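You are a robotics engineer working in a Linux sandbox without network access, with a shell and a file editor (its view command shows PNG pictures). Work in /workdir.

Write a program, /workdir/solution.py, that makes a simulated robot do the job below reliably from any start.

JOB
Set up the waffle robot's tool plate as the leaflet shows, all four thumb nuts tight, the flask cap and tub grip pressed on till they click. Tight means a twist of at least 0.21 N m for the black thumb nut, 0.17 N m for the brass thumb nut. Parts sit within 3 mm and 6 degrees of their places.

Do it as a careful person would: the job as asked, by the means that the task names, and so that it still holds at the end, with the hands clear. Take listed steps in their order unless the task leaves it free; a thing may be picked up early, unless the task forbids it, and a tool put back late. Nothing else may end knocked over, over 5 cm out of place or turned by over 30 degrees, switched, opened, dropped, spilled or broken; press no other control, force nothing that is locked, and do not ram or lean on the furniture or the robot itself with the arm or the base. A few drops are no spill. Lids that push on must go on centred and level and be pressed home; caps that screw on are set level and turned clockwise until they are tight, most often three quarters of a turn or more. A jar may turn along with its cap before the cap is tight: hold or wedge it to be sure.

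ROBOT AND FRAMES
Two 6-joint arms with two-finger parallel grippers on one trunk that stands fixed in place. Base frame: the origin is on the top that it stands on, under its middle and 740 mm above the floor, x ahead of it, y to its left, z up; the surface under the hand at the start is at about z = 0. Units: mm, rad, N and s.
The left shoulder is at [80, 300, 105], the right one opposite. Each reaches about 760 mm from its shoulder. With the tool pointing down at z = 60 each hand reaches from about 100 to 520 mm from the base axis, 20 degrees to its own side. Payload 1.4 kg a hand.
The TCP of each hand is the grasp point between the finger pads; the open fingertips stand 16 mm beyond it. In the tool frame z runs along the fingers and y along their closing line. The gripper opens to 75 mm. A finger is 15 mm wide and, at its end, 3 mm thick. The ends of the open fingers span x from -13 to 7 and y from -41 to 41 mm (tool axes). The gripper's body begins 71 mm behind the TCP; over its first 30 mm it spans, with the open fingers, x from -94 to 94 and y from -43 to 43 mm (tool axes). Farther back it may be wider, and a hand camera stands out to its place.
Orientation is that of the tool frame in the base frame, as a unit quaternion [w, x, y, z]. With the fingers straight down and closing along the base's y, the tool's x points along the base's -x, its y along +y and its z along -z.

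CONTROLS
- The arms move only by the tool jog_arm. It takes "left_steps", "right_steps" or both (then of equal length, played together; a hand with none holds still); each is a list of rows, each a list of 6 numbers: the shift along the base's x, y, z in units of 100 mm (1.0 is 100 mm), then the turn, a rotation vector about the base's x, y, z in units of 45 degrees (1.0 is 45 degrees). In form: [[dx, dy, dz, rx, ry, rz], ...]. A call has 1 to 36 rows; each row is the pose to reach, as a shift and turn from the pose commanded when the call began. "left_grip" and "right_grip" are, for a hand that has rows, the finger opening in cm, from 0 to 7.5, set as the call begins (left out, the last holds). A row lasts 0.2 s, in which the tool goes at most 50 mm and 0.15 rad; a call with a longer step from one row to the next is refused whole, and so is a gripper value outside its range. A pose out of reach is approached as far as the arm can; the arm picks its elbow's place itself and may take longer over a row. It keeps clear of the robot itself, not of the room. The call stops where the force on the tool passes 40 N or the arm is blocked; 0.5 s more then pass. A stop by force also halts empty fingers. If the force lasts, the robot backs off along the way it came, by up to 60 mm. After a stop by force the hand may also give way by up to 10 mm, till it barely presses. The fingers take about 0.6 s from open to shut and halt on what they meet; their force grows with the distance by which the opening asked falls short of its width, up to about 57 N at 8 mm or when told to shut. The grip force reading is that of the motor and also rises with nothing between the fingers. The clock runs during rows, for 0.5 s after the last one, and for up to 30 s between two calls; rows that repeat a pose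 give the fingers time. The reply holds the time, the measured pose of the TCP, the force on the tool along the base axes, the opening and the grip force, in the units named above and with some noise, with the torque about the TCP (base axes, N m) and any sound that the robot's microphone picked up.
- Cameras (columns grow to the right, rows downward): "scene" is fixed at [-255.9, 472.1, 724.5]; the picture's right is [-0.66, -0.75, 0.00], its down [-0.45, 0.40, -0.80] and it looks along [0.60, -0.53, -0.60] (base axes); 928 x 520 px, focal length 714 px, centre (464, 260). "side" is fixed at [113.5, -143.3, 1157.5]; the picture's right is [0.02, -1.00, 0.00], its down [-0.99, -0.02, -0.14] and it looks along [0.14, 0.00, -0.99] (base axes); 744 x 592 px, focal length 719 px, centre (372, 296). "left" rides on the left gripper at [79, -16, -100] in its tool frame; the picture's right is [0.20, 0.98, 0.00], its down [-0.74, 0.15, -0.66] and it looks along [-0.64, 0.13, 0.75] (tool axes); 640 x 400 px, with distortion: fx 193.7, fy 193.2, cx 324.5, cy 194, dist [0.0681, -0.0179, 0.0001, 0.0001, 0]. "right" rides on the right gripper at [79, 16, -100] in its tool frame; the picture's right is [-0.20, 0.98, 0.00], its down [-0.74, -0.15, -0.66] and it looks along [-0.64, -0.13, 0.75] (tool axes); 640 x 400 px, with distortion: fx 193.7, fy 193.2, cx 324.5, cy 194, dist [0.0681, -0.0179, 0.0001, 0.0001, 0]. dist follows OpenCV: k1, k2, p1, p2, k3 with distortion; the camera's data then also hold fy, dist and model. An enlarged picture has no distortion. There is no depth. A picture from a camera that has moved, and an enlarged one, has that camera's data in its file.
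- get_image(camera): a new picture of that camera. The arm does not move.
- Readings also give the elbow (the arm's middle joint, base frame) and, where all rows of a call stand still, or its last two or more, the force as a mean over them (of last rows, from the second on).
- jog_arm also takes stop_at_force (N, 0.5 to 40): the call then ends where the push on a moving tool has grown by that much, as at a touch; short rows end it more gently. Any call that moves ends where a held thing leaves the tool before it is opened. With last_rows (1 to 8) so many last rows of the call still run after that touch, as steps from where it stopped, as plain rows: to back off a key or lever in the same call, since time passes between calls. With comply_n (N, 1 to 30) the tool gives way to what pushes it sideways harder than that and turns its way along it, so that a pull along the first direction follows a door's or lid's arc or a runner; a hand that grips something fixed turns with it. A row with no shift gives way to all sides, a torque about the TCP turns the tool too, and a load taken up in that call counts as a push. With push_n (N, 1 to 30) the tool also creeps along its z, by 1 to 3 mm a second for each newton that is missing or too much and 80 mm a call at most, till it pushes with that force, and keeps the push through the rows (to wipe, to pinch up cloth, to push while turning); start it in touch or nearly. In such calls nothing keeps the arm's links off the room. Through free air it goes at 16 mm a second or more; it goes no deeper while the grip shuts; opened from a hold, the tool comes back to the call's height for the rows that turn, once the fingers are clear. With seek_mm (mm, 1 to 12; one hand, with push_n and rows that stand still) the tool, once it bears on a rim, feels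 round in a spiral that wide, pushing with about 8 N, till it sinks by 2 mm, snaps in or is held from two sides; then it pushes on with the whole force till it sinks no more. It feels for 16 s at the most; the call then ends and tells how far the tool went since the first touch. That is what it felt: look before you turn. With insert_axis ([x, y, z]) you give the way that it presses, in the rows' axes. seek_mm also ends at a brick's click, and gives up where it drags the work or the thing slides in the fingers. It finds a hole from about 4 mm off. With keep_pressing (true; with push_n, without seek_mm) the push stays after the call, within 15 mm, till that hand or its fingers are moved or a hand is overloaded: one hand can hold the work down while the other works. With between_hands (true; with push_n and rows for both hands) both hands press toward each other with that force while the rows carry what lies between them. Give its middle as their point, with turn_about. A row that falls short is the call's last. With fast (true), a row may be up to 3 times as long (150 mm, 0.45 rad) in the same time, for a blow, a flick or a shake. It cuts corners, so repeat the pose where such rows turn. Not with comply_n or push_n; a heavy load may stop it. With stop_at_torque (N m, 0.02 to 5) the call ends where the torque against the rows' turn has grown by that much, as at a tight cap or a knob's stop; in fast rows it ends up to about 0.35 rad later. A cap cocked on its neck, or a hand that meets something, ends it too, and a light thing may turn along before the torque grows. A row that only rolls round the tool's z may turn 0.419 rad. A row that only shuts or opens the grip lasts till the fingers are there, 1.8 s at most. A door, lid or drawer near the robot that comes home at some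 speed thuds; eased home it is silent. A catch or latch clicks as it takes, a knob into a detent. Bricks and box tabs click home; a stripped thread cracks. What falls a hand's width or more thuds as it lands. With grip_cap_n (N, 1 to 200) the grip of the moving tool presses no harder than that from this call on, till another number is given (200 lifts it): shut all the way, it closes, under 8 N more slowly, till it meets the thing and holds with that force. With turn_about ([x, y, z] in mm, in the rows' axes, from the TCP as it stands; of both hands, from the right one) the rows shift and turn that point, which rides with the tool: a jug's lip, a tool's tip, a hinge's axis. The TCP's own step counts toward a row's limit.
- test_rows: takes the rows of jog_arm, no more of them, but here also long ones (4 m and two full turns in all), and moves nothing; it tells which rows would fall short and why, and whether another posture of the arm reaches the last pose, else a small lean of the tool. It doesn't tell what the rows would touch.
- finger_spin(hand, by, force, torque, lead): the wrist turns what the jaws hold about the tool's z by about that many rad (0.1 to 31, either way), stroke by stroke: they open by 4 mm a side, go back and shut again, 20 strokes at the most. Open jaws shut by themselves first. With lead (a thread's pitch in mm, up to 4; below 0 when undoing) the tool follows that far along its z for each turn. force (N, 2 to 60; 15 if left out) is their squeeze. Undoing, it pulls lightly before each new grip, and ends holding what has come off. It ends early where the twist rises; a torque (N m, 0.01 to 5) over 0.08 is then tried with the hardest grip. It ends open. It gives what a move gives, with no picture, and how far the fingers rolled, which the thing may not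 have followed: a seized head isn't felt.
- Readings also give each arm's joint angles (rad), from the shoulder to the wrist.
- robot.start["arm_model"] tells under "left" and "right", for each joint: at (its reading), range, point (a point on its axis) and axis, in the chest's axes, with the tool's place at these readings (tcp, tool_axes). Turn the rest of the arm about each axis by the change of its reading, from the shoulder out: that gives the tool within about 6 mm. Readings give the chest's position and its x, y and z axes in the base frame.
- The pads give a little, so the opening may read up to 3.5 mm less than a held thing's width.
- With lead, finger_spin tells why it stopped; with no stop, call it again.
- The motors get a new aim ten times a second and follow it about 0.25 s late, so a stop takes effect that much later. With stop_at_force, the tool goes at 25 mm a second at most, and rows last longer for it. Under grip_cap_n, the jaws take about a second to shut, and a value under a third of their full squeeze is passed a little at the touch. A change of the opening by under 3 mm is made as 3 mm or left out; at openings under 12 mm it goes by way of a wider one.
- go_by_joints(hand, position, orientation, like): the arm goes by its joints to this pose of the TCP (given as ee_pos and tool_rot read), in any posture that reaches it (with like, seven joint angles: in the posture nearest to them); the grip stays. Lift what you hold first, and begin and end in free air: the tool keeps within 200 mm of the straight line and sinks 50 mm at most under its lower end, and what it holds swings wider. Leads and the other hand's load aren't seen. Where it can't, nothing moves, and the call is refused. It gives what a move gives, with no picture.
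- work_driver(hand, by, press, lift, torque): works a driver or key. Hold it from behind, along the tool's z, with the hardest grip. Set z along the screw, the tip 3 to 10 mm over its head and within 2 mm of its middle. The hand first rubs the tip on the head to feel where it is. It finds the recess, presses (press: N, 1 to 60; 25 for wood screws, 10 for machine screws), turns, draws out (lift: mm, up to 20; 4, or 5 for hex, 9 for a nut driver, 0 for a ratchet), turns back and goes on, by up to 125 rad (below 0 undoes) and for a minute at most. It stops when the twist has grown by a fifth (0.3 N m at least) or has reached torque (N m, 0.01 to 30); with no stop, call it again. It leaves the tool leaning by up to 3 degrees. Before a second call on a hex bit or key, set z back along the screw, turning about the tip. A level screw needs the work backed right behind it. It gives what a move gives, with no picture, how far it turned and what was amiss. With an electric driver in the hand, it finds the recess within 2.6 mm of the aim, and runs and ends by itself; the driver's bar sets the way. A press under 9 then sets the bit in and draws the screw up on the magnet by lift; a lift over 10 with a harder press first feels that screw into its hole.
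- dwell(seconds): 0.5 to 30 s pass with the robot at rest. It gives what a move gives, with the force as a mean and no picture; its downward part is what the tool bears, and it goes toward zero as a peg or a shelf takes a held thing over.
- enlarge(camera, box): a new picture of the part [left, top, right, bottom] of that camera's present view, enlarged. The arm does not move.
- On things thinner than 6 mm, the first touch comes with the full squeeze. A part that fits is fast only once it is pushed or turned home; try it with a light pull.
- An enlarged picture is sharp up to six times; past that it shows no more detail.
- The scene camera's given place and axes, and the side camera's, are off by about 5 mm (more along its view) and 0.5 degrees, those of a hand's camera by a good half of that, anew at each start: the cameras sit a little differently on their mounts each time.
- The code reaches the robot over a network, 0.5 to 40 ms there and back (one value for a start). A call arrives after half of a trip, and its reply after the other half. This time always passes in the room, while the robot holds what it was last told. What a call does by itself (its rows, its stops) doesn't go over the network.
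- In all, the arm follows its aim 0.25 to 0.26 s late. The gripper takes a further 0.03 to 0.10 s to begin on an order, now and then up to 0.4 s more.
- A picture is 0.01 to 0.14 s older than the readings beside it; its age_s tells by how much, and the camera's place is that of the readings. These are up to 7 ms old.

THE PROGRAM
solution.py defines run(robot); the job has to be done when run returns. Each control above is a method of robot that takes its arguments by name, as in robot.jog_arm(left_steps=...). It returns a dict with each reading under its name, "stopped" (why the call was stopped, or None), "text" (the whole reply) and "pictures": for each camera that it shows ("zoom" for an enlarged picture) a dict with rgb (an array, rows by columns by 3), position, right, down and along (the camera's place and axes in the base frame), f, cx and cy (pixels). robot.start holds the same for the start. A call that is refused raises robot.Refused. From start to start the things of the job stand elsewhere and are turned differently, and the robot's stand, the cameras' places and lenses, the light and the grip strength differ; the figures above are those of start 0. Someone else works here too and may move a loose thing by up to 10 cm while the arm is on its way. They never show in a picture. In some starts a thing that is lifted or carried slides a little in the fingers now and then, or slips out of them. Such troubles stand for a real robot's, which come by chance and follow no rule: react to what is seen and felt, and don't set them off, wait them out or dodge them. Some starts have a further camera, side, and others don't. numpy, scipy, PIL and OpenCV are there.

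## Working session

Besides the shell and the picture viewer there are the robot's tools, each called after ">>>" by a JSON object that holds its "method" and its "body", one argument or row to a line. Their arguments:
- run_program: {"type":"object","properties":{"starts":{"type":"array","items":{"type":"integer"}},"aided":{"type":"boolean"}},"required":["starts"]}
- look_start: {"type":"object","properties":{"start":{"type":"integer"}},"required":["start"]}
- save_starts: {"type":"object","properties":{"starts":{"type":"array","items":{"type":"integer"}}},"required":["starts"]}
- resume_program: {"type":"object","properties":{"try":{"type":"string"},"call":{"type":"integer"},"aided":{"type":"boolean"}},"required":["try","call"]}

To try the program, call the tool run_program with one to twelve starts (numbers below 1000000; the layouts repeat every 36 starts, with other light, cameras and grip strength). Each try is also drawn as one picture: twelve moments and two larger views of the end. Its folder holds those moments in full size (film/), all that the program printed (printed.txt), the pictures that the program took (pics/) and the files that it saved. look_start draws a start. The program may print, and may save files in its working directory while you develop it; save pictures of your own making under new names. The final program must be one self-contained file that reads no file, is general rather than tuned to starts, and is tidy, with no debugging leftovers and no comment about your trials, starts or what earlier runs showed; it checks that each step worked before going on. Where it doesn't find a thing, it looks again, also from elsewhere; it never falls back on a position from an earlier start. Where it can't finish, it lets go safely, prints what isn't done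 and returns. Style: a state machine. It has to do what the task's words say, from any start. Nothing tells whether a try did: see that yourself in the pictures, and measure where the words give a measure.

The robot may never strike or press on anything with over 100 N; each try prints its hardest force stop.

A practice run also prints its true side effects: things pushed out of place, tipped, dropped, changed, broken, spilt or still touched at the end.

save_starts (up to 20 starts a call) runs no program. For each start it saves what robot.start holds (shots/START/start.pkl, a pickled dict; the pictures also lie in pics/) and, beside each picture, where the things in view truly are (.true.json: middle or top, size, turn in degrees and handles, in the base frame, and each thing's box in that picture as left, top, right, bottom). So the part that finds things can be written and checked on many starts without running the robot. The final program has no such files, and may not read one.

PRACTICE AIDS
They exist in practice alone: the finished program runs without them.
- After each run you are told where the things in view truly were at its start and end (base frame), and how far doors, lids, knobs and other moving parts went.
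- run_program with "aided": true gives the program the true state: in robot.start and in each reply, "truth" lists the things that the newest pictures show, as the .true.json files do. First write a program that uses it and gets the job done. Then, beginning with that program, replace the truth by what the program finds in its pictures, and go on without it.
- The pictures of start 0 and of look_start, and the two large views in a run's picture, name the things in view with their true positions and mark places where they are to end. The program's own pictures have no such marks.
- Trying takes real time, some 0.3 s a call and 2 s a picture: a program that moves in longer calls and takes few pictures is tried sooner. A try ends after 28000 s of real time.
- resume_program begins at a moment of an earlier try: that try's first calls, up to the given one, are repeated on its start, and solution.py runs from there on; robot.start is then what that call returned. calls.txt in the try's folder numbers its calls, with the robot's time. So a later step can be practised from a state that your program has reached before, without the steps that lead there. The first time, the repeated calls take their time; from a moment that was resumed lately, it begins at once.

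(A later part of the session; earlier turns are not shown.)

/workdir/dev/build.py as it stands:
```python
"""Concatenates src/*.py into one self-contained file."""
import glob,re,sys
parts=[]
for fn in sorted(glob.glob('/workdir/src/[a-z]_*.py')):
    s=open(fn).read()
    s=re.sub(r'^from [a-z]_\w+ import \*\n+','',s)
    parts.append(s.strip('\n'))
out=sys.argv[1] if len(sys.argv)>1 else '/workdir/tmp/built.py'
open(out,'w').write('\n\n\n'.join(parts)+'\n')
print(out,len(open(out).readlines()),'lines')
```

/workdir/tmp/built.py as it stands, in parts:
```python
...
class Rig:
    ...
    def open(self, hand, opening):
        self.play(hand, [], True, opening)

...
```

```bash
cd /workdir; cat src/f_world.py src/f_world2.py
```

```text
from e_parts import *

# ------------------------------------------------------------------------------------- world
# The filter's state holds, for each arm, the errors named below, for each fixed camera a twist,
# and for each body a twist about its origin, in the axes of the table or of the hand holding it.

OFFSET, SLOP, FLEX, PLAY, BASE, TIP, MOUNT = (slice(6 * i, 6 * i + 6) for i in range(7))
SLOP_SIZE = np.array([0.13, 0.05, 0.06, 0.08, 0.1, 0.1]) * DEG
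SLOP_TRAVEL = np.array([2, 15, 15, 10, 3, 3]) * DEG
ARM_ERRORS = np.r_[np.full(6, 2.5 * DEG), SLOP_SIZE, np.array([0, 0.05, 0.07, 0.15, 0.15, 0]) * DEG,
                   np.array([0, 0, 0, 0.15, 0.15, 0.1]) * DEG, 6, 6, 6, 0.4 * DEG, 0.4 * DEG, 0,
                   0.5, 0.3, 0.7, np.full(3, 0.1 * DEG), 3, 2.5, 3.5, np.full(3, 0.25 * DEG)]
CAMERA_ERRORS = np.r_[6, 6, 6, np.full(3, 0.6 * DEG)]


def spread(across, up, tilt, yaw):
    """Standard deviations of a twist, from mm and degrees."""
    return np.array([across, across, up, tilt * DEG, tilt * DEG, yaw * DEG])


@dataclass(eq=False)
class Body:
    kind: Kind
    slot: slice
    local: np.ndarray = None  # its pose on the table or in the hand; None while it is not found
    hand: str = None
    width: float = 0.0  # of the place where it is held
    misses: int = 0  # pictures in a row that should have shown it and did not
    loose: bool = False  # it may have moved since it was last seen
    merit: float = 0.0  # how convincing its best sighting was
    sure: bool = False  # a second picture has borne it out
    fitted: bool = False
    clicked: bool = False  # it was heard to snap home
    doubted: bool = False  # it seems to be in its place, but what lies on it says otherwise
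    hunted: bool = False  # a search from several sides has put it where it is
    lead: np.ndarray = None  # the pose near which to look for it when it has gone missing
    fell: bool = False  # it went missing from some height, so it may have turned over

    @property
    def bolted(self):
        return self.fitted and self.kind.name in STUD_X


class World:
    """What is known of the bodies' poses and of the robot's errors."""

    def __init__(self, fixed_cameras, joints):
        sizes = [ARM_ERRORS] * 2 + [CAMERA_ERRORS] * len(fixed_cameras)
        ends = np.cumsum([len(size) for size in sizes]).tolist()
        self.slots = {name: slice(start, end)
                      for name, start, end in zip([*SIDES, *fixed_cameras], [0] + ends, ends)}
        kinds = [kind for kind in KINDS.values() for _ in range(kind.count)]
        self.bodies = [Body(kind, slice(ends[-1] + 6 * i, ends[-1] + 6 * i + 6))
                       for i, kind in enumerate(kinds)]
        self.fingers = {hand: Body(OPEN_FINGERS, slice(-6, None), np.eye(4), hand) for hand in SIDES}
        self.errors = np.zeros(ends[-1])
        self.cov = np.diag(np.r_[np.concatenate(sizes), np.zeros(6 * len(kinds) + 6)] ** 2)
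        self.joints = dict(joints)
        self.shunned = []  # hands, and poses that they could not get to

    def named(self, name):
        return [body for body in self.bodies if body.kind.name == name]

    def found(self):
        return [body for body in self.bodies if body.local is not None]

    def missing(self):
        return [body for body in self.bodies if body.local is None]

    def loose_parts(self):
        return [body for body in self.bodies if not body.kind.fixed and not body.fitted]

    def floor(self, points):
        """The height of the plate or the table at one or many points."""
        plate = self.named('plate')[0].local
        if plate is None:
            return 0 * points[..., 2]
        return PLATE_TOP * (abs(apply(inv(plate), points)[..., :2]) < (175, 100)).all(-1)

    def settled(self, kind, pose):
        """The nearest pose in which a part lies on the table or on the plate."""
        level = kind.levelled(pose)
        return shift(z=self.floor(apply(pose, kind.shape.middle)) - lowest(kind.shape, level)) @ level

    def follow(self, hand, joints):
        """Takes new joint readings; the slop of a joint that has moved is partly forgotten."""
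        kept = np.exp(-abs(joints - self.joints[hand]) / SLOP_TRAVEL)
        index = np.arange(len(self.cov))[self.slots[hand]][SLOP]
        self.errors[index] *= kept
        self.cov[index] *= kept[:, None]
        self.cov[:, index] *= kept
        self.cov[index, index] += (1 - kept ** 2) * SLOP_SIZE ** 2
        self.joints[hand] = joints

    def joint_errors(self, hand, joints):
        errors = self.errors[self.slots[hand]]
        torques = gravity_torques(link_frames(hand, joints + errors[OFFSET]))
        loads = np.array([np.ones(6), np.ones(6), torques, np.tanh(torques / 0.05)])
        return (errors[:24].reshape(4, 6) * loads).sum(0), loads

    def base(self, hand):
        return about(shoulder(hand), self.errors[self.slots[hand]][BASE])

    def tip(self, hand):
        return nudged(np.eye(4), self.errors[self.slots[hand]][TIP])

    def mount(self, hand):
        return nudged(camera_mount(hand), self.errors[self.slots[hand]][MOUNT])

    def links(self, hand, joints=None):
        """The true frames of an arm's links and tool."""
        joints = self.joints[hand] if joints is None else joints
        frames = self.base(hand) @ link_frames(hand, joints + self.joint_errors(hand, joints)[0])
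        frames[-1] = frames[-1] @ self.tip(hand)
        return frames

    def tool(self, hand, joints=None):
        return self.links(hand, joints)[-1]

    def solve(self, hand, poses):
        """The joint readings for true tool poses, roughly, and their distance from the limits."""
        offsets = self.errors[self.slots[hand]][OFFSET]
        return solve_joints(hand, inv(self.base(hand)) @ poses @ inv(self.tip(hand)), offsets)

    def readings_for(self, hand, pose):
        """The joint readings at which the tool truly has this pose."""
        joints = self.solve(hand, pose)[0]
        offsets = self.errors[self.slots[hand]][OFFSET]
        return joints + offsets - self.joint_errors(hand, joints)[0]

    def _tool_rows(self, hand, joints, point):
        """How the state moves a point that rides with the tool."""
        frames = self.links(hand, joints)
        axes = np.einsum('jab,jb->ja', frames[:6, :3, :3], JOINT_AXES)
        by_joint = np.c_[np.cross(axes, point - frames[:6, :3, 3]), axes].T
        rows = np.zeros((6, len(self.cov)))
        own = rows[:, self.slots[hand]]
        own[:, :24] = np.hstack([by_joint * load for load in self.joint_errors(hand, joints)[1]])
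        own[:, BASE] = lever(point - shoulder(hand))
        own[:, TIP] = lever(point - frames[-1, :3, 3]) @ both(frames[-1])
        return frames[-1], rows

    def _camera_rows(self, view, point):
        if view.camera not in SIDES:
            pose = nudged(view.given, self.errors[self.slots[view.camera]])
            rows = np.zeros((6, len(self.cov)))
            rows[:, self.slots[view.camera]] = lever(point - pose[:3, 3])
            return pose, rows
        tool, rows = self._tool_rows(view.camera, view.joints, point)
        pose = tool @ self.mount(view.camera)
        rows[:, self.slots[view.camera]][:, MOUNT] = lever(point - pose[:3, 3]) @ both(tool)
        return pose, rows

    def _body_rows(self, body, point):
        tool, rows = np.eye(4), np.zeros((6, len(self.cov)))
        if body.hand:
            tool, rows = self._tool_rows(body.hand, self.joints[body.hand], point)
        rows[:, body.slot] = lever(point - apply(tool, body.local[:3, 3])) @ both(tool)
        return rows

    def pose(self, body):
        return self.tool(body.hand) @ body.local if body.hand else body.local

    def aim(self, view):
        """Gives a view the best estimate of its camera's pose."""
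        view.pose = self._camera_rows(view, np.zeros(3))[0]

    def table_doubt(self, view, point):
        """How uncertain the table's height and slope at a point are, as a camera sees them."""
        rows = self._camera_rows(view, point)[1] * np.array([0, 0, 1, 1, 1, 0])[:, None]
        return rows @ self.cov @ rows.T

    def _define(self, body, local, rows, deviations):
        """Gives a body a new pose that depends on the state as the rows say."""
        shared = rows @ self.cov
        own = shared @ rows.T + body.kind.doubt(local, deviations)
        self.cov[body.slot], self.cov[:, body.slot] = shared, shared.T
        self.cov[body.slot, body.slot] = own
        body.local, body.misses, body.loose, body.hunted = local, 0, True, False

    def put(self, body, pose, deviations, beside=None):
        """Sets a body on the table, or relative to another body."""
        rows = self._body_rows(beside, pose[:3, 3]) if beside else np.zeros((6, len(self.cov)))
        body.hand = None
        self._define(body, pose, rows, deviations)

    def take(self, body, hand, pose, deviations):
        """Makes a body, which is at this pose, ride with a hand."""
        tool, tool_rows = self._tool_rows(hand, self.joints[hand], pose[:3, 3])
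        rows = both(tool).T @ (self._body_rows(body, pose[:3, 3]) - tool_rows)
        body.hand = hand
        body.fell = body.clicked = body.doubted = False
        self._define(body, inv(tool) @ pose, rows, deviations)

    def loosen(self, body, deviations):
        self.cov[body.slot, body.slot] += body.kind.doubt(body.local, deviations)
        body.loose = True

    def jostle(self, point):
        """Allows for a touch having shifted the parts round a point in their seats."""
        for body in self.found():
            if body.fitted and body.kind.play and norm(body.local[:2, 3] - point[:2]) < 65:
                shifts = spread(0.4, 0.05, 0.2, 0.5) * body.kind.play
                self.cov[body.slot, body.slot] += body.kind.doubt(body.local, shifts)

    def forget(self, body):
        body.lead = self.pose(body)
        body.fell |= body.hand is not None or lowest(body.kind.shape, body.lead) > PLATE_TOP + 2
        body.local, body.hand, body.fitted = None, None, False

    def _correct(self, change):
        self.errors += change[:len(self.errors)]
        for body in self.found():
            body.local = nudged(body.local, change[body.slot])

    def _sight_rows(self, view, body):
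        """A body's pose, and how the state moves its middle relative to a camera."""
        pose = self.pose(body)
        middle = apply(pose, body.kind.shape.middle)
        view.pose, camera_rows = self._camera_rows(view, middle)
        return pose, middle, self._body_rows(body, middle) - camera_rows

    def _absorb(self, view, body, fit, gate):
        """Updates the state with a fit, unless the surprise is beyond the gate."""
        shape, (pose, middle, rows) = body.kind.shape, self._sight_rows(view, body)
        seen = inv(view.pose) @ fit.motion @ pose @ shift(*shape.middle)
        sight = middle - view.eye
        bias = np.diag(np.r_[np.full(3, 0.08), np.full(3, 0.12 / shape.radius)] ** 2)
        bias[:3, :3] += np.outer(sight, sight) * (0.15 / shape.radius) ** 2
        bias *= 1 + 3 / view.scale_at(middle) ** 2
        damping = np.linalg.inv(np.eye(6) + fit.information @ bias)
        information, pull = damping @ fit.information, damping @ fit.pull
        total = np.zeros(len(self.cov))
        for attempt in range(3):
            gap = twist_between(pose @ shift(*shape.middle), view.pose @ seen) + rows @ total
            wanted = pull + information @ gap
            shared = self.cov @ rows.T
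            expected = rows @ shared
            gain = np.linalg.inv(np.eye(6) + information @ expected)
            if attempt == 0:
                answer = gain @ wanted
                rest = gap - expected @ answer
                self.surprise = answer @ expected @ answer + rest @ information @ rest + 2 * rest @ pull
                if self.surprise > gate:
                    return False
            change = shared @ gain @ wanted - total
            self._correct(change)
            total += change
            pose, middle, rows = self._sight_rows(view, body)
            if abs(change[:len(self.errors)]).max() < 0.5:
                break
        self.cov -= shared @ gain @ information @ shared.T
        self.cov = (self.cov + self.cov.T) / 2
        body.misses, body.loose = 0, False
        return True

    def shown_edges(self, view, body, motion=UPRIGHT):
        """The edges of a body that a view shows, or would show after a motion."""
        others = [(other.kind.shape, self.pose(other)) for other in self.found() if other is not body]
        return moved(visible_edges(view, body.kind.shape, motion @ self.pose(body), others), inv(motion))

    def _register(self, view, body, edges):
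        """The common motion of the edges of bodies at rest. A surprising one means slop in the arm."""
        _, middle, rows = self._sight_rows(view, body)
        cov = rows @ self.cov @ rows.T
        broad = cov + np.diag(spread(1.2, 0.8, 0.2, 0.2) ** 2)
        fit = refine(view, edges, middle, broad, search(view, edges, middle, broad), (1.5, 1.0))
        twist = twist_between(shift(*middle), fit.motion @ shift(*middle))
        cov += np.diag(spread(0.2, 0.3, 0.2, 0.2) ** 2)
        surprise = twist @ np.linalg.solve(np.eye(6) + fit.information @ cov, fit.information @ twist)
        if view.camera in SIDES and fit.support > 0.7 and surprise > 12:
            index = np.arange(len(self.cov))[self.slots[view.camera]][SLOP]
            self.cov[index, index] += (2.5 * SLOP_SIZE) ** 2
        return fit.motion if fit.support > 0.6 else None

    def observe(self, view):
        """Refines everything with a picture. Tells how well it showed each body in it."""
        self.aim(view)
        edges = {body: self.shown_edges(view, body) for body in self.found() if body.kind.core}
        in_view = sorted((body for body in edges if len(edges[body]) >= 20),
                         key=lambda body: (body.loose, body.hand is not None, -len(edges[body])))
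        first = {body: self.pose(body) for body in in_view}
        settled = [body for body in in_view if not body.loose and not body.hand]
        together = self._register(view, settled[0], np.vstack([edges[body] for body in settled])) \
            if settled else None
        supports = {}
        for body in in_view:
            now = moved(edges[body], self.pose(body) @ inv(first[body]))
            supports[body] = self._measure(view, body, now, together if body in settled else None)
            if supports[body] >= body.kind.support:
                together = None
        return supports

    def measure(self, view, body, motion=None):
        """Refines everything with one body, which may be known to be seen after a motion."""
        edges = self.shown_edges(view, body)
        return self._measure(view, body, edges, motion) if len(edges) >= 20 else 0.0

    def observe_fingers(self, view):
        """Learns how a camera sits on its hand from the open fingers' outline."""
        body = self.fingers[view.camera]
        pose = self._sight_rows(view, body)[0]
        edges = moved(body.kind.shape.creases[:, :6], pose)
        support = self._measure(view, body, edges[view.shows(edges[:, :3])], None)
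        return support >= body.kind.support

    def _jolt(self, body):
        """The covariance of a sudden move: a slide between the fingers, or a push."""
        if body.hand:
            arm = lever(body.local[:3, 3] - 8 * Z)
            return arm @ body.kind.doubt(body.local, np.r_[3.5, 0.8, 3.5, 2 * DEG, 8 * DEG, 2 * DEG]) @ arm.T
        lying = lowest(body.kind.shape, body.local) < self.floor(body.local[:3, 3]) + 1.5
        return body.kind.doubt(body.local, spread(3, 0.5, 0.5, 4) if lying else spread(2.5, 2, 2.5, 4))

    def _measure(self, view, body, edges, motion):
        """Fits one body. If it is not where it should be, looks whether it has moved a little."""
        (pose, middle, rows), kind = self._sight_rows(view, body), body.kind
        cov = rows @ self.cov @ rows.T + kind.doubt(pose, spread(0.2, 0.2, 0.1, 0.1))
        if motion is None:
            start = search(view, edges, middle, cov)
        else:
            start = twist_between(shift(*middle), motion @ shift(*middle))
        fit = refine(view, edges, middle, cov, start)
        shown = len(edges) / len(kind.shape.edges(apply(inv(pose), view.eye))[0])
        steady = kind.fixed or body.bolted or len(edges) < 40 or shown < 0.3
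        clear = steady or fit.support > kind.support + 0.35
        if clear and fit.support >= kind.support and self._absorb(view, body, fit, 30):
            return fit.support
        if not steady:
            jolt = self._jolt(body)
            cov += rows[:, body.slot] @ jolt @ rows[:, body.slot].T
            start = search(view, edges, middle, cov)
            again = refine(view, edges, middle, cov, start)
            edges = self.shown_edges(view, body, again.motion)
            if len(edges) >= 20:
                again = refine(view, edges, middle, cov, start)
            if not clear and fit.support >= max(kind.support, again.support - 0.1):
                if self._absorb(view, body, fit, 30):
                    return fit.support
            if again.support >= max(kind.support + 0.1, fit.support - 0.02):
                self.cov[body.slot, body.slot] += jolt
                if self._absorb(view, body, again, 60):
                    return again.support
        body.misses += shown > 0.6 and view.scale_at(middle) > 0.7
        return min(fit.support, kind.support - 0.01)
from f_world import *

# ----------------------------------------------------------------------------------- terrain

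FINGER_PROFILE = np.array([(15.8, -6, 2.7), (0, -20, 5.5), (-12, -30, 7.6), (-24, -40, 12.5),
                           (-33, -50, 16), (-54, -60, 25)])  # z, back edge, thickness


def finger_points():
    """Points on a finger whose pad is at y = 0."""
    levels = np.r_[np.arange(15.8, -13, -4.0), np.arange(-18, -55, -6.0)]
    back, thick = (np.interp(-levels, -FINGER_PROFILE[:, 0], FINGER_PROFILE[:, i]) for i in (1, 2))
    points = [(x, y, z) for z, rear, out in zip(levels, back, thick)
              for x, y in ((6, 0), (6, out), (-4, out), ((rear - 4) / 2, out), (rear, out / 2), (rear, 0))]
    return np.array(points + [(1, 0, 15.8), (1, 2.7, 15.8)])


FINGER_POINTS = finger_points()
BODY_POINTS = np.vstack([
    grid(np.linspace(-93, 8, 7), np.linspace(-48, 48, 7), [-62]),
    grid([-93], np.linspace(-42, 42, 7), [-49]), grid([-72], np.linspace(-42, 42, 7), [-44]),
    grid([25, 45, 65], [-20, 0, 20], [-100]), grid([76, 92], np.linspace(-32, 32, 5), [-95]),
    grid([104], np.linspace(-32, 32, 5), [-115]),
    [(-44 + r * np.cos(a), r * np.sin(a), z) for a in np.arange(16) * np.pi / 8
     for r, z in ((45, -100), (95, -140))]])


def fingers_at(opening):
    points = FINGER_POINTS + Y * opening / 2
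    return np.r_[points, points * (1, -1, 1)]


def outline_points(shape):
    """Points on a shape that stand for it when its way is checked."""
    return np.vstack([shape.creases[::4, :3], shape.flanks[::2, :3], shape.wires[::2, :3], *shape.solids])


class Terrain:
    """The height of everything on the table, widened by a narrow and by a broad margin."""
    CORNER, SIZE = np.array([-400.0, -1000.0]), (1300, 2000)

    def __init__(self, things, room=True):
        self.things = things
        heights = np.zeros(self.SIZE, np.float32)
        if room:
            heights[int(770 - self.CORNER[0]):] = 600
            for x, y, radius, height in ((0, 0, 58, 75), (-25, 0, 45, 600), (60, 300, 52, 190),
                                         (60, -300, 52, 190)):
                cv2.circle(heights, self._cells(np.array([x, y]))[::-1].tolist(), radius, height, -1)
            for side in (1, -1):
                (x0, y0), (x1, y1) = self._cells(np.array([(15, 300 * side - 105), (105, 300 * side + 105)]))
                np.maximum(heights[x0:x1, y0:y1], 14, out=heights[x0:x1, y0:y1])
        for shape, pose in things:
            for corners, planes in zip(shape.solids, shape.planes):
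                self._add(heights, apply(pose, corners), planes @ inv(pose))
        self.bare = heights
        self.narrow, self.broad = (
            cv2.dilate(heights, cv2.getStructuringElement(cv2.MORPH_ELLIPSE, (size, size)))
            for size in (5, 19))

    def including(self, body):
        return Terrain([*self.things, (body.kind.shape, body.local)])

    @classmethod
    def _cells(cls, points):
        cells = (points[..., :2] + (0.5 - cls.CORNER).astype(np.float32)).astype(np.int32)
        return np.clip(cells, 0, np.array(cls.SIZE, np.int32) - 1)

    def _add(self, heights, corners, planes):
        cells = self._cells(corners)
        low, high = cells.min(0), cells.max(0) + 1
        inside = np.zeros(high - low, np.uint8)
        cv2.fillConvexPoly(inside, cv2.convexHull(cells[:, ::-1] - low[::-1]), 1)
        x, y = (np.arange(a, b) + offset for a, b, offset in zip(low, high, self.CORNER))
        top = np.full(inside.shape, corners[:, 2].max())
        for a, b, c, d in planes[planes[:, 2] > 0.3]:
            top = np.minimum(top, -(a * x[:, None] + b * y + d) / c)
        patch = heights[low[0]:high[0], low[1]:high[1]]
        np.maximum(patch, top * inside, out=patch, casting='unsafe')

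    @classmethod
    def under(cls, heights, poses, points):
        """Points that ride with each of the poses: their own heights and those beneath them."""
        placed = (np.c_[points, np.ones(len(points))].astype(np.float32)
                  @ np.swapaxes(poses[..., :3, :], -1, -2).astype(np.float32))
        cells = cls._cells(placed)
        return placed[..., 2], heights[cells[..., 0], cells[..., 1]]

    @classmethod
    def gap(cls, heights, poses, points):
        return np.subtract(*cls.under(heights, poses, points)).min(-1)

    def admits(self, tools, openings):
        """Whether the hand can come straight down to these poses."""
        free = self.gap(self.broad, tools, BODY_POINTS) > 4
        for opening in np.unique(openings):
            chosen = free & (openings == opening)
            free[chosen] = self.gap(self.narrow, tools[chosen], fingers_at(opening)) > 1.1
        return free


def tallest(bodies):
    return max((np.vstack(body.kind.shape.solids)[:, 2].max() for body in bodies), default=0.0)


def terrain_of(world, but=()):
    return Terrain([(body.kind.shape, body.local) for body in world.found()
                    if not body.hand and body not in but])
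```

```bash
cd /workdir; cat src/a_geometry.py src/e_parts.py
```

```text
"""Sets up the waffle robot's tool plate as its leaflet shows.

The parts are found by fitting edge models to the cameras' pictures. One Kalman filter holds
their poses together with the errors of both arms and of all cameras, and every picture refines
it. A planner picks grasps and stopovers, and a state machine takes the parts through the
leaflet's steps, checking each one. Lengths are in mm and angles in rad.
"""
import copy
import itertools
from dataclasses import dataclass
from functools import cached_property

import cv2
import numpy as np
from scipy.spatial import ConvexHull
from scipy.spatial.transform import Rotation

# ---------------------------------------------------------------------------------- geometry

DEG = np.pi / 180
X, Y, Z = np.eye(3)


def rot(vector):
    """The rotation matrix of a rotation vector."""
    return cv2.Rodrigues(np.array(vector, float))[0]


def rotvec(matrix):
    """The rotation vector of a rotation matrix or of a pose."""
    return Rotation.from_matrix(matrix[..., :3, :3]).as_rotvec()


def frame(rotation=np.eye(3), origin=(0, 0, 0)):
    pose = np.eye(4)
    pose[:3, :3], pose[:3, 3] = rotation, origin
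    return pose


def shift(x=0.0, y=0.0, z=0.0):
    return frame(origin=(x, y, z))


def turn(axis, angle):
    return frame(rot(axis * angle))


def inv(pose):
    rotation = pose[:3, :3].T
    return frame(rotation, -rotation @ pose[:3, 3])


def apply(pose, points):
    return np.asarray(points, float) @ pose[:3, :3].T + pose[:3, 3]


def nudged(pose, twist):
    """The pose shifted by twist[:3] and turned about its own origin by twist[3:]."""
    return frame(rot(twist[3:]) @ pose[:3, :3], pose[:3, 3] + twist[:3])


def twist_between(start, end):
    """The twist that nudges one pose into another."""
    return np.r_[end[:3, 3] - start[:3, 3], rotvec(end[:3, :3] @ start[:3, :3].T)]


def lever(offset):
    """Takes a twist about one point to the same motion about the point at this offset."""
    x, y, z = offset
    matrix = np.eye(6)
    matrix[:3, 3:] = [[0, z, -y], [-z, 0, x], [y, -x, 0]]
    return matrix


def both(rotation):
    """Turns both halves of a twist into other axes."""
    return np.kron(np.eye(2), rotation[:3, :3])


def heading(pose):
    return np.arctan2(pose[1, 0], pose[0, 0])


def norm(vectors):
    return np.linalg.norm(vectors, axis=-1)


def unit(vectors):
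    return vectors / (norm(vectors)[..., None] + 1e-12)


def grid(*axes):
    """All combinations of the values on the axes, one in each row."""
    return np.stack(np.meshgrid(*axes, indexing='ij'), -1).reshape(-1, len(axes)).astype(float)
from d_views import *

# ------------------------------------------------------------------------------------- parts

UPRIGHT = np.eye(4)


def lowest(shape, pose):
    return apply(pose, np.vstack(shape.solids))[:, 2].min()


@dataclass
class Pinch:
    """A place where two faces of a part can be taken between the fingers."""
    centre: tuple
    axis: np.ndarray
    width: float
    depth: float  # how far the fingertips best reach beyond the centre
    cost: float = 0.0


@dataclass(eq=False)
class Kind:
    name: str
    shape: Shape
    colour: str = 'grey'
    core: tuple = ()  # width, length, bottom and top of the plain piece by which it is spotted
    pinches: tuple = ()
    count: int = 1
    folds: int = 1  # how many times it looks the same in a turn; 0 if it is round
    fixed: bool = False
    support: float = 0.5  # the share of its edges that a picture must show
    squeeze: float = 200.0  # the most that the fingers may press on it (N)
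    play: float = 0.0  # how far it can shift in its seat
    reversible: bool = False  # it looks much the same turned end for end
    plain: float = 0.75  # the share of its edges that a close picture usually shows at least
    tips: tuple = ((X, 0),)  # the ways it may lie on the table, the usual one first
    tumbles: tuple = ()  # further ways in which it may lie after a fall

    def doubt(self, pose, deviations):
        """The covariance of a twist of such a part. A round one's turn about its axis is left out."""
        root = np.diag(deviations)
        if not self.folds:
            root[3:] -= 0.99 * np.outer(pose[:3, 2], pose[:3, 2]) @ root[3:]
        return root @ root.T

    @cached_property
    def rests(self):
        tipped = [turn(axis, degrees * DEG) for axis, degrees in self.tips + self.tumbles]
        return [shift(z=-lowest(self.shape, each)) @ each for each in tipped]

    @cached_property
    def symmetries(self):
        count = self.folds or 24
        return np.array([turn(Z, 2 * np.pi * i / count) for i in range(count)])

    @cached_property
    def stances(self):
        """Each of its rests in each of its symmetries."""
        return np.concatenate([rest @ self.symmetries for rest in self.rests])

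    def stance_index(self, pose):
        return (self.stances[:, 2, :3] @ pose[2, :3]).argmax()

    def upright(self, pose):
        """The direction that would be straight up if a part at this pose did not lean."""
        return pose[:3, :3] @ self.stances[self.stance_index(pose), 2, :3]

    def levelled(self, pose):
        up = self.upright(pose)
        lean = unit(np.cross(up, Z)) * np.arccos(min(up[2], 1))
        return about(apply(pose, self.shape.middle), np.r_[0, 0, 0, lean]) @ pose

    def reversals(self, pose):
        """The poses in which such a part is turned end for end in the same place."""
        turned = [pose @ about(Z * np.mean(self.core[2:]), np.r_[0, 0, 0, np.pi * axis])
                  for axis in ((X, Y, Z) if self.folds == 1 else (Y,))]
        overturns = any(rest[2, 2] < -0.9 for rest in self.rests)
        return [each for each in turned if each[2, 2] > -0.7 or overturns]

    def rest_index(self, pose):
        """In which of its ways such a part lies."""
        return next((i for i, rest in enumerate(self.rests) if self.same_side_up(pose, rest)), 0)

    def same_side_up(self, pose, other):
        return ((pose @ self.symmetries)[:, 2, :3] @ other[2, :3]).max() > 0.8

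    def mismatch(self, pose, other):
        """How far apart two poses of such a part are: their middles, and their turn."""
        turns = norm(rotvec(pose[:3, :3].T @ (other @ self.symmetries)[:, :3, :3]))
        if not self.folds:
            turns = np.arccos(np.clip(pose[:3, 2] @ other[:3, 2], -1, 1))
        return norm(apply(pose, self.shape.middle) - apply(other, self.shape.middle)), turns.min()

    def evidence(self, edges, support):
        """How much it speaks for such a part if this share of so many edges is seen."""
        return edges * (support - 0.6 * self.plain)

    def sits(self, pose, goal, height=0.0):
        """Whether such a part is at its goal, or at most so high over it."""
        error = (pose - goal)[:3, 3]
        return norm(error[:2]) < 2.5 and -3 < error[2] < height + 1.8 and self.mismatch(pose, goal)[1] < 4.5 * DEG


def tab_pinch(kind):
    return Pinch((0, HOLE_Y[kind] + 11, 6), X, 30, 4)


OVER = ((X, 90), (X, 180))
KINDS = {kind.name: kind for kind in (
    Kind('plate', plate_shape(), 'grey', (350, 200, 0, 12), fixed=True),
    Kind('leaflet', leaflet_shape(), fixed=True),
    Kind('stand', stand_shape(), 'grey', (46, 46, 0, 52), folds=4, fixed=True),
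    Kind('cradle', mount_shape('cradle'), 'blue', (58, 130, 0, 16),
         (Pinch((0, -45, 9), X, 58, 6), Pinch((0, -10, 9), X, 58, 6, 1),
          Pinch((0, 40, 9), X, 58, 6, 4), tab_pinch('cradle'))),
    Kind('holder', mount_shape('holder'), 'red', (58, 58, 0, 36),
         (tab_pinch('holder'), Pinch((0, -5, 22), X, 58, 10, 0.5), Pinch((0, 0, 24), Y, 58, 9, 2))),
    Kind('dock', mount_shape('dock'), 'black', (70, 54, 0, 12),
         (tab_pinch('dock'), Pinch((25, 0, 7), Y, 54, 4, 3), Pinch((-25, 0, 7), Y, 54, 4, 3)),
         plain=0.6),
    Kind('nut', nut_shape(28, 19, 8.7), 'black', (28, 28, 5, 16),
         (Pinch((0, 0, 10.5), X, 28, 7), Pinch((0, 0, 8), X, 28, 4, 3)), count=3, folds=0, plain=0.65, tumbles=OVER),
    Kind('body', fork_body_shape(), 'grey', (60, 44, 0, 16),
         (Pinch((0, 0, 13), X, 60, 3.5), Pinch((0, 0, 13), Y, 44, 3.5), Pinch((0, 0, 8), X, 60, 5),
          Pinch((0, 0, 8), Y, 44, 5)), folds=2, play=1, tumbles=((X, 90), (Y, 90))),
    Kind('skewer', skewer_shape(), 'white', (12, 36, 0, 12),
         (Pinch((0, 0, 9.5), X, 12, 2), Pinch((0, 9, 9.5), X, 12, 2),
          Pinch((0, -9, 9.5), X, 12, 2, 0.5), Pinch((0, 0, 7), X, 12, 4),
          Pinch((0, 0, 11), Y, 36, 2, 4)), count=2, play=1),
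    Kind('clamp', clamp_shape(), 'grey', (60, 36, 0, 16),
         (Pinch((0, 0, 9), X, 60, 6), Pinch((0, 0, 9), Y, 36, 6)), folds=2, play=1,
         tumbles=(*OVER, (Y, 90))),
    Kind('brass', nut_shape(24, 18, 6.6), 'yellow', (24, 24, 5, 16),
         (Pinch((0, 0, 10.5), X, 24, 7), Pinch((0, 0, 8), X, 24, 4, 3)), folds=0, tumbles=OVER),
    Kind('tub', tub_shape(), 'white', (50, 122, 0, 36),
         (Pinch((0, 10, 30), X, 50, 12), Pinch((0, 47, 26), X, 50, 10),
          Pinch((0, -30, 30), X, 50, 12, 2), Pinch((0, 48, 28), Y, 26, 6, 4)),
         support=0.45, plain=0.6, play=1),
    Kind('flask', flask_shape(), 'white', (46, 46, 14, 26), (Pinch((0, 0, 68), X, 21, 12),),
         folds=0, support=0.45, plain=0.65, play=1.3, tumbles=((X, 101),)),
    Kind('grip', grip_shape(), 'grey', (32, 22, 0, 27),
         (Pinch((0, 0, 13.5), X, 32, 8), Pinch((0, 0, 13.5), X, 32, 2, 1),
          Pinch((0, 0, 13.5), Y, 22, 8), Pinch((0, 0, 13.5), Z, 27, 6, 1)),
         folds=2, reversible=True, plain=0.7, play=1, tips=((X, 90), (X, 0)), tumbles=((X, 180), (Y, 90))),
    Kind('cap', cap_shape(), 'yellow', (29, 29, 0, 18),
         (Pinch((0, 0, 10), X, 29, 7), Pinch((0, 0, 7), X, 29, 5, 3)), folds=0, play=1.3, tumbles=OVER),
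    Kind('brush', brush_shape(), 'green', (30, 30, 48, 72),
         (Pinch((0, 0, 61), X, 30, 9), Pinch((0, 0, 56), X, 30, 6, 3)), folds=0, tumbles=((X, 88), (X, 180))),
    Kind('pull', pull_shape(), 'corded', (51, 37, 0, 32),
         (Pinch((0, 0, 18), Y, 37, 11), Pinch((0, 0, 18), X, 51, 11), Pinch((0, 0, 24), Y, 37, 9, 3),
          Pinch((0, 0, 24), X, 51, 9, 3), Pinch((0, 0, 16), Z, 31.5, 9, 1)),
         folds=2, support=0.45, plain=0.7, tumbles=(*OVER, (Y, 90))),
)}
OPEN_FINGERS = Kind('fingers', open_fingers_shape(), fixed=True, support=0.6)


@dataclass(eq=False)
class Step:
    """One part's place in the leaflet."""
    label: str
    part: str
    base: str  # the part that it sits on
    seat: tuple  # where it ends, in that part's frame
    travel: float  # how far above its seat it first meets anything
    bearing: float = 0.0  # how far above its seat it comes to rest by its own weight
    lead: float = 0.0  # the pitch of a nut's thread
    twist: float = 0.0  # at which a nut is tight (N m)
    clicks: bool = False
    jiggle: float = 0.0  # how far it is worked to and fro along its y, to get it off a low rim


def leaflet_steps():
    names = {'cradle': 'tub cradle', 'holder': 'flask holder', 'dock': 'fork dock'}
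    for part, name in names.items():
        yield Step(name, part, 'plate', (STUD_X[part], STUD_Y - HOLE_Y[part], PLATE_TOP), 22)
    for part, name in names.items():
        yield Step(f'black nut of the {name}', 'nut', 'plate', (STUD_X[part], STUD_Y, 22), 12, 7, 1.25, 0.21)
    yield Step('fork body', 'body', 'dock', (0, 0, 4), 8)
    yield Step('left skewer', 'skewer', 'body', (-19, 0, 10), 6, jiggle=1.8)
    yield Step('right skewer', 'skewer', 'body', (19, 0, 10), 6, jiggle=1.8)
    yield Step('fork clamp', 'clamp', 'body', (0, 0, 19.5), 25.5)
    yield Step('brass nut', 'brass', 'body', (0, 0, 35.5), 9.5, 5.5, 1.0, 0.17)
    yield Step('batter tub', 'tub', 'cradle', (0, 0, 4), 12)
    yield Step('flask', 'flask', 'holder', (0, 0, 4), 32)
    yield Step('tub grip', 'grip', 'tub', (0, 50, 36), 10, 4, clicks=True)
    yield Step('flask cap', 'cap', 'flask', (0, 0, 79.5), 12.5, 3.5, clicks=True)
    yield Step('oil brush', 'brush', 'plate', (*TUBE, 16), 48)
    yield Step('pull block', 'pull', 'plate', (*PULL_PINS, PLATE_TOP), 14)


STEPS = list(leaflet_steps())
```

```bash
cd /workdir; python3 dev/build.py; awk 'length>110{print FILENAME":"FNR": "length": "$0}' src/*.py; cat > tmp/unused.py <<'E'
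import ast,re,collections
src=open('/workdir/tmp/built.py').read()
t=ast.parse(src)
uses=collections.Counter()
defs=[]
for n in ast.walk(t):
    if isinstance(n,ast.Name) and isinstance(n.ctx,ast.Load): uses[n.id]+=1
    if isinstance(n,ast.Attribute) and isinstance(n.ctx,ast.Load): uses[n.attr]+=1
    if isinstance(n,(ast.FunctionDef,ast.ClassDef)): defs.append((n.name,n.lineno))
    if isinstance(n,ast.Attribute) and isinstance(n.ctx,ast.Store): defs.append((n.attr,n.lineno))
    if isinstance(n,(ast.Import,ast.ImportFrom)): defs+=[((a.asname or a.name),n.lineno) for a in n.names]
for n in t.body+[m for c in t.body if isinstance(c,ast.ClassDef) for m in c.body]:
    if isinstance(n,(ast.Assign,ast.AnnAssign)):
        for m in ast.walk(n):
            if isinstance(m,ast.Name) and isinstance(m.ctx,ast.Store): defs.append((m.id,n.lineno))
print('unused:',sorted({(l,d) for d,l in defs if not uses[d] and not d.startswith('__')}))
for f in ast.walk(t):
    if isinstance(f,ast.FunctionDef):
        st={m.id for m in ast.walk(f) if isinstance(m,ast.Name) and isinstance(m.ctx,ast.Store)}|{a.arg for a in f.args.args}
        ld={m.id for m in ast.walk(f) if isinstance(m,ast.Name) and isinstance(m.ctx,ast.Load)}
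        u=st-ld-{'_','self','cls'}
        if u: print(f.name,f.lineno,u)
names=collections.Counter(n.name for n in t.body if isinstance(n,(ast.FunctionDef,ast.ClassDef)))
for n in t.body:
    if isinstance(n,ast.Assign):
        for tg in n.targets:
            for m in ast.walk(tg):
                if isinstance(m,ast.Name): names[m.id]+=1
print('dups',[k for k,v in names.items() if v>1])
E
python3 tmp/unused.py
```

```text
/workdir/tmp/built.py 2956 lines
src/e_parts.py:102: 114:         return norm(error[:2]) < 2.5 and -3 < error[2] < height + 1.8 and self.mismatch(pose, goal)[1] < 4.5 * DEG
src/e_parts.py:123: 117:          (Pinch((0, 0, 10.5), X, 28, 7), Pinch((0, 0, 8), X, 28, 4, 3)), count=3, folds=0, plain=0.65, tumbles=OVER),
src/h_planner.py:205: 112:     gaps = {other: norm((apply(other.local, np.vstack(other.kind.shape.solids))[:, None] - ends)[..., :2]).min()
src/h_planner.py:311: 111:     loads = [apply(body.local, outline_points(body.kind.shape)) for body in world.found() if body.hand == hand]
src/i_rig.py:223: 111:             self.follow(hand, plan_way(self.world, hand, posture(hand, PARK), self.gap(hand), floor), 36, 0.13)
src/i_rig.py:262: 111:             if camera not in self.fingers_seen and self.gap(camera) > OPEN - 1 and world.observe_fingers(view):
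src/j_job.py:126: 113:             self.rig.glide(self.hand, about(self.goal()[:3, 3], np.r_[0, 0, 0, angle * Z]) @ pose, touching=True)
src/j_job.py:335: 113:         tool = shift(z=max(self.world.floor(tool[:3, 3]) - lowest(body.kind.shape, tool @ body.local), 0)) @ tool
src/j_job.py:515: 116:         print('Not done: ' + ', '.join(step.label for step in self.steps) if self.steps else 'The plate is set up.')
unused: [(80, 'heading'), (1024, 'FLEX'), (1024, 'PLAY')]
block_robot 808 {'tool'}
dups []
```

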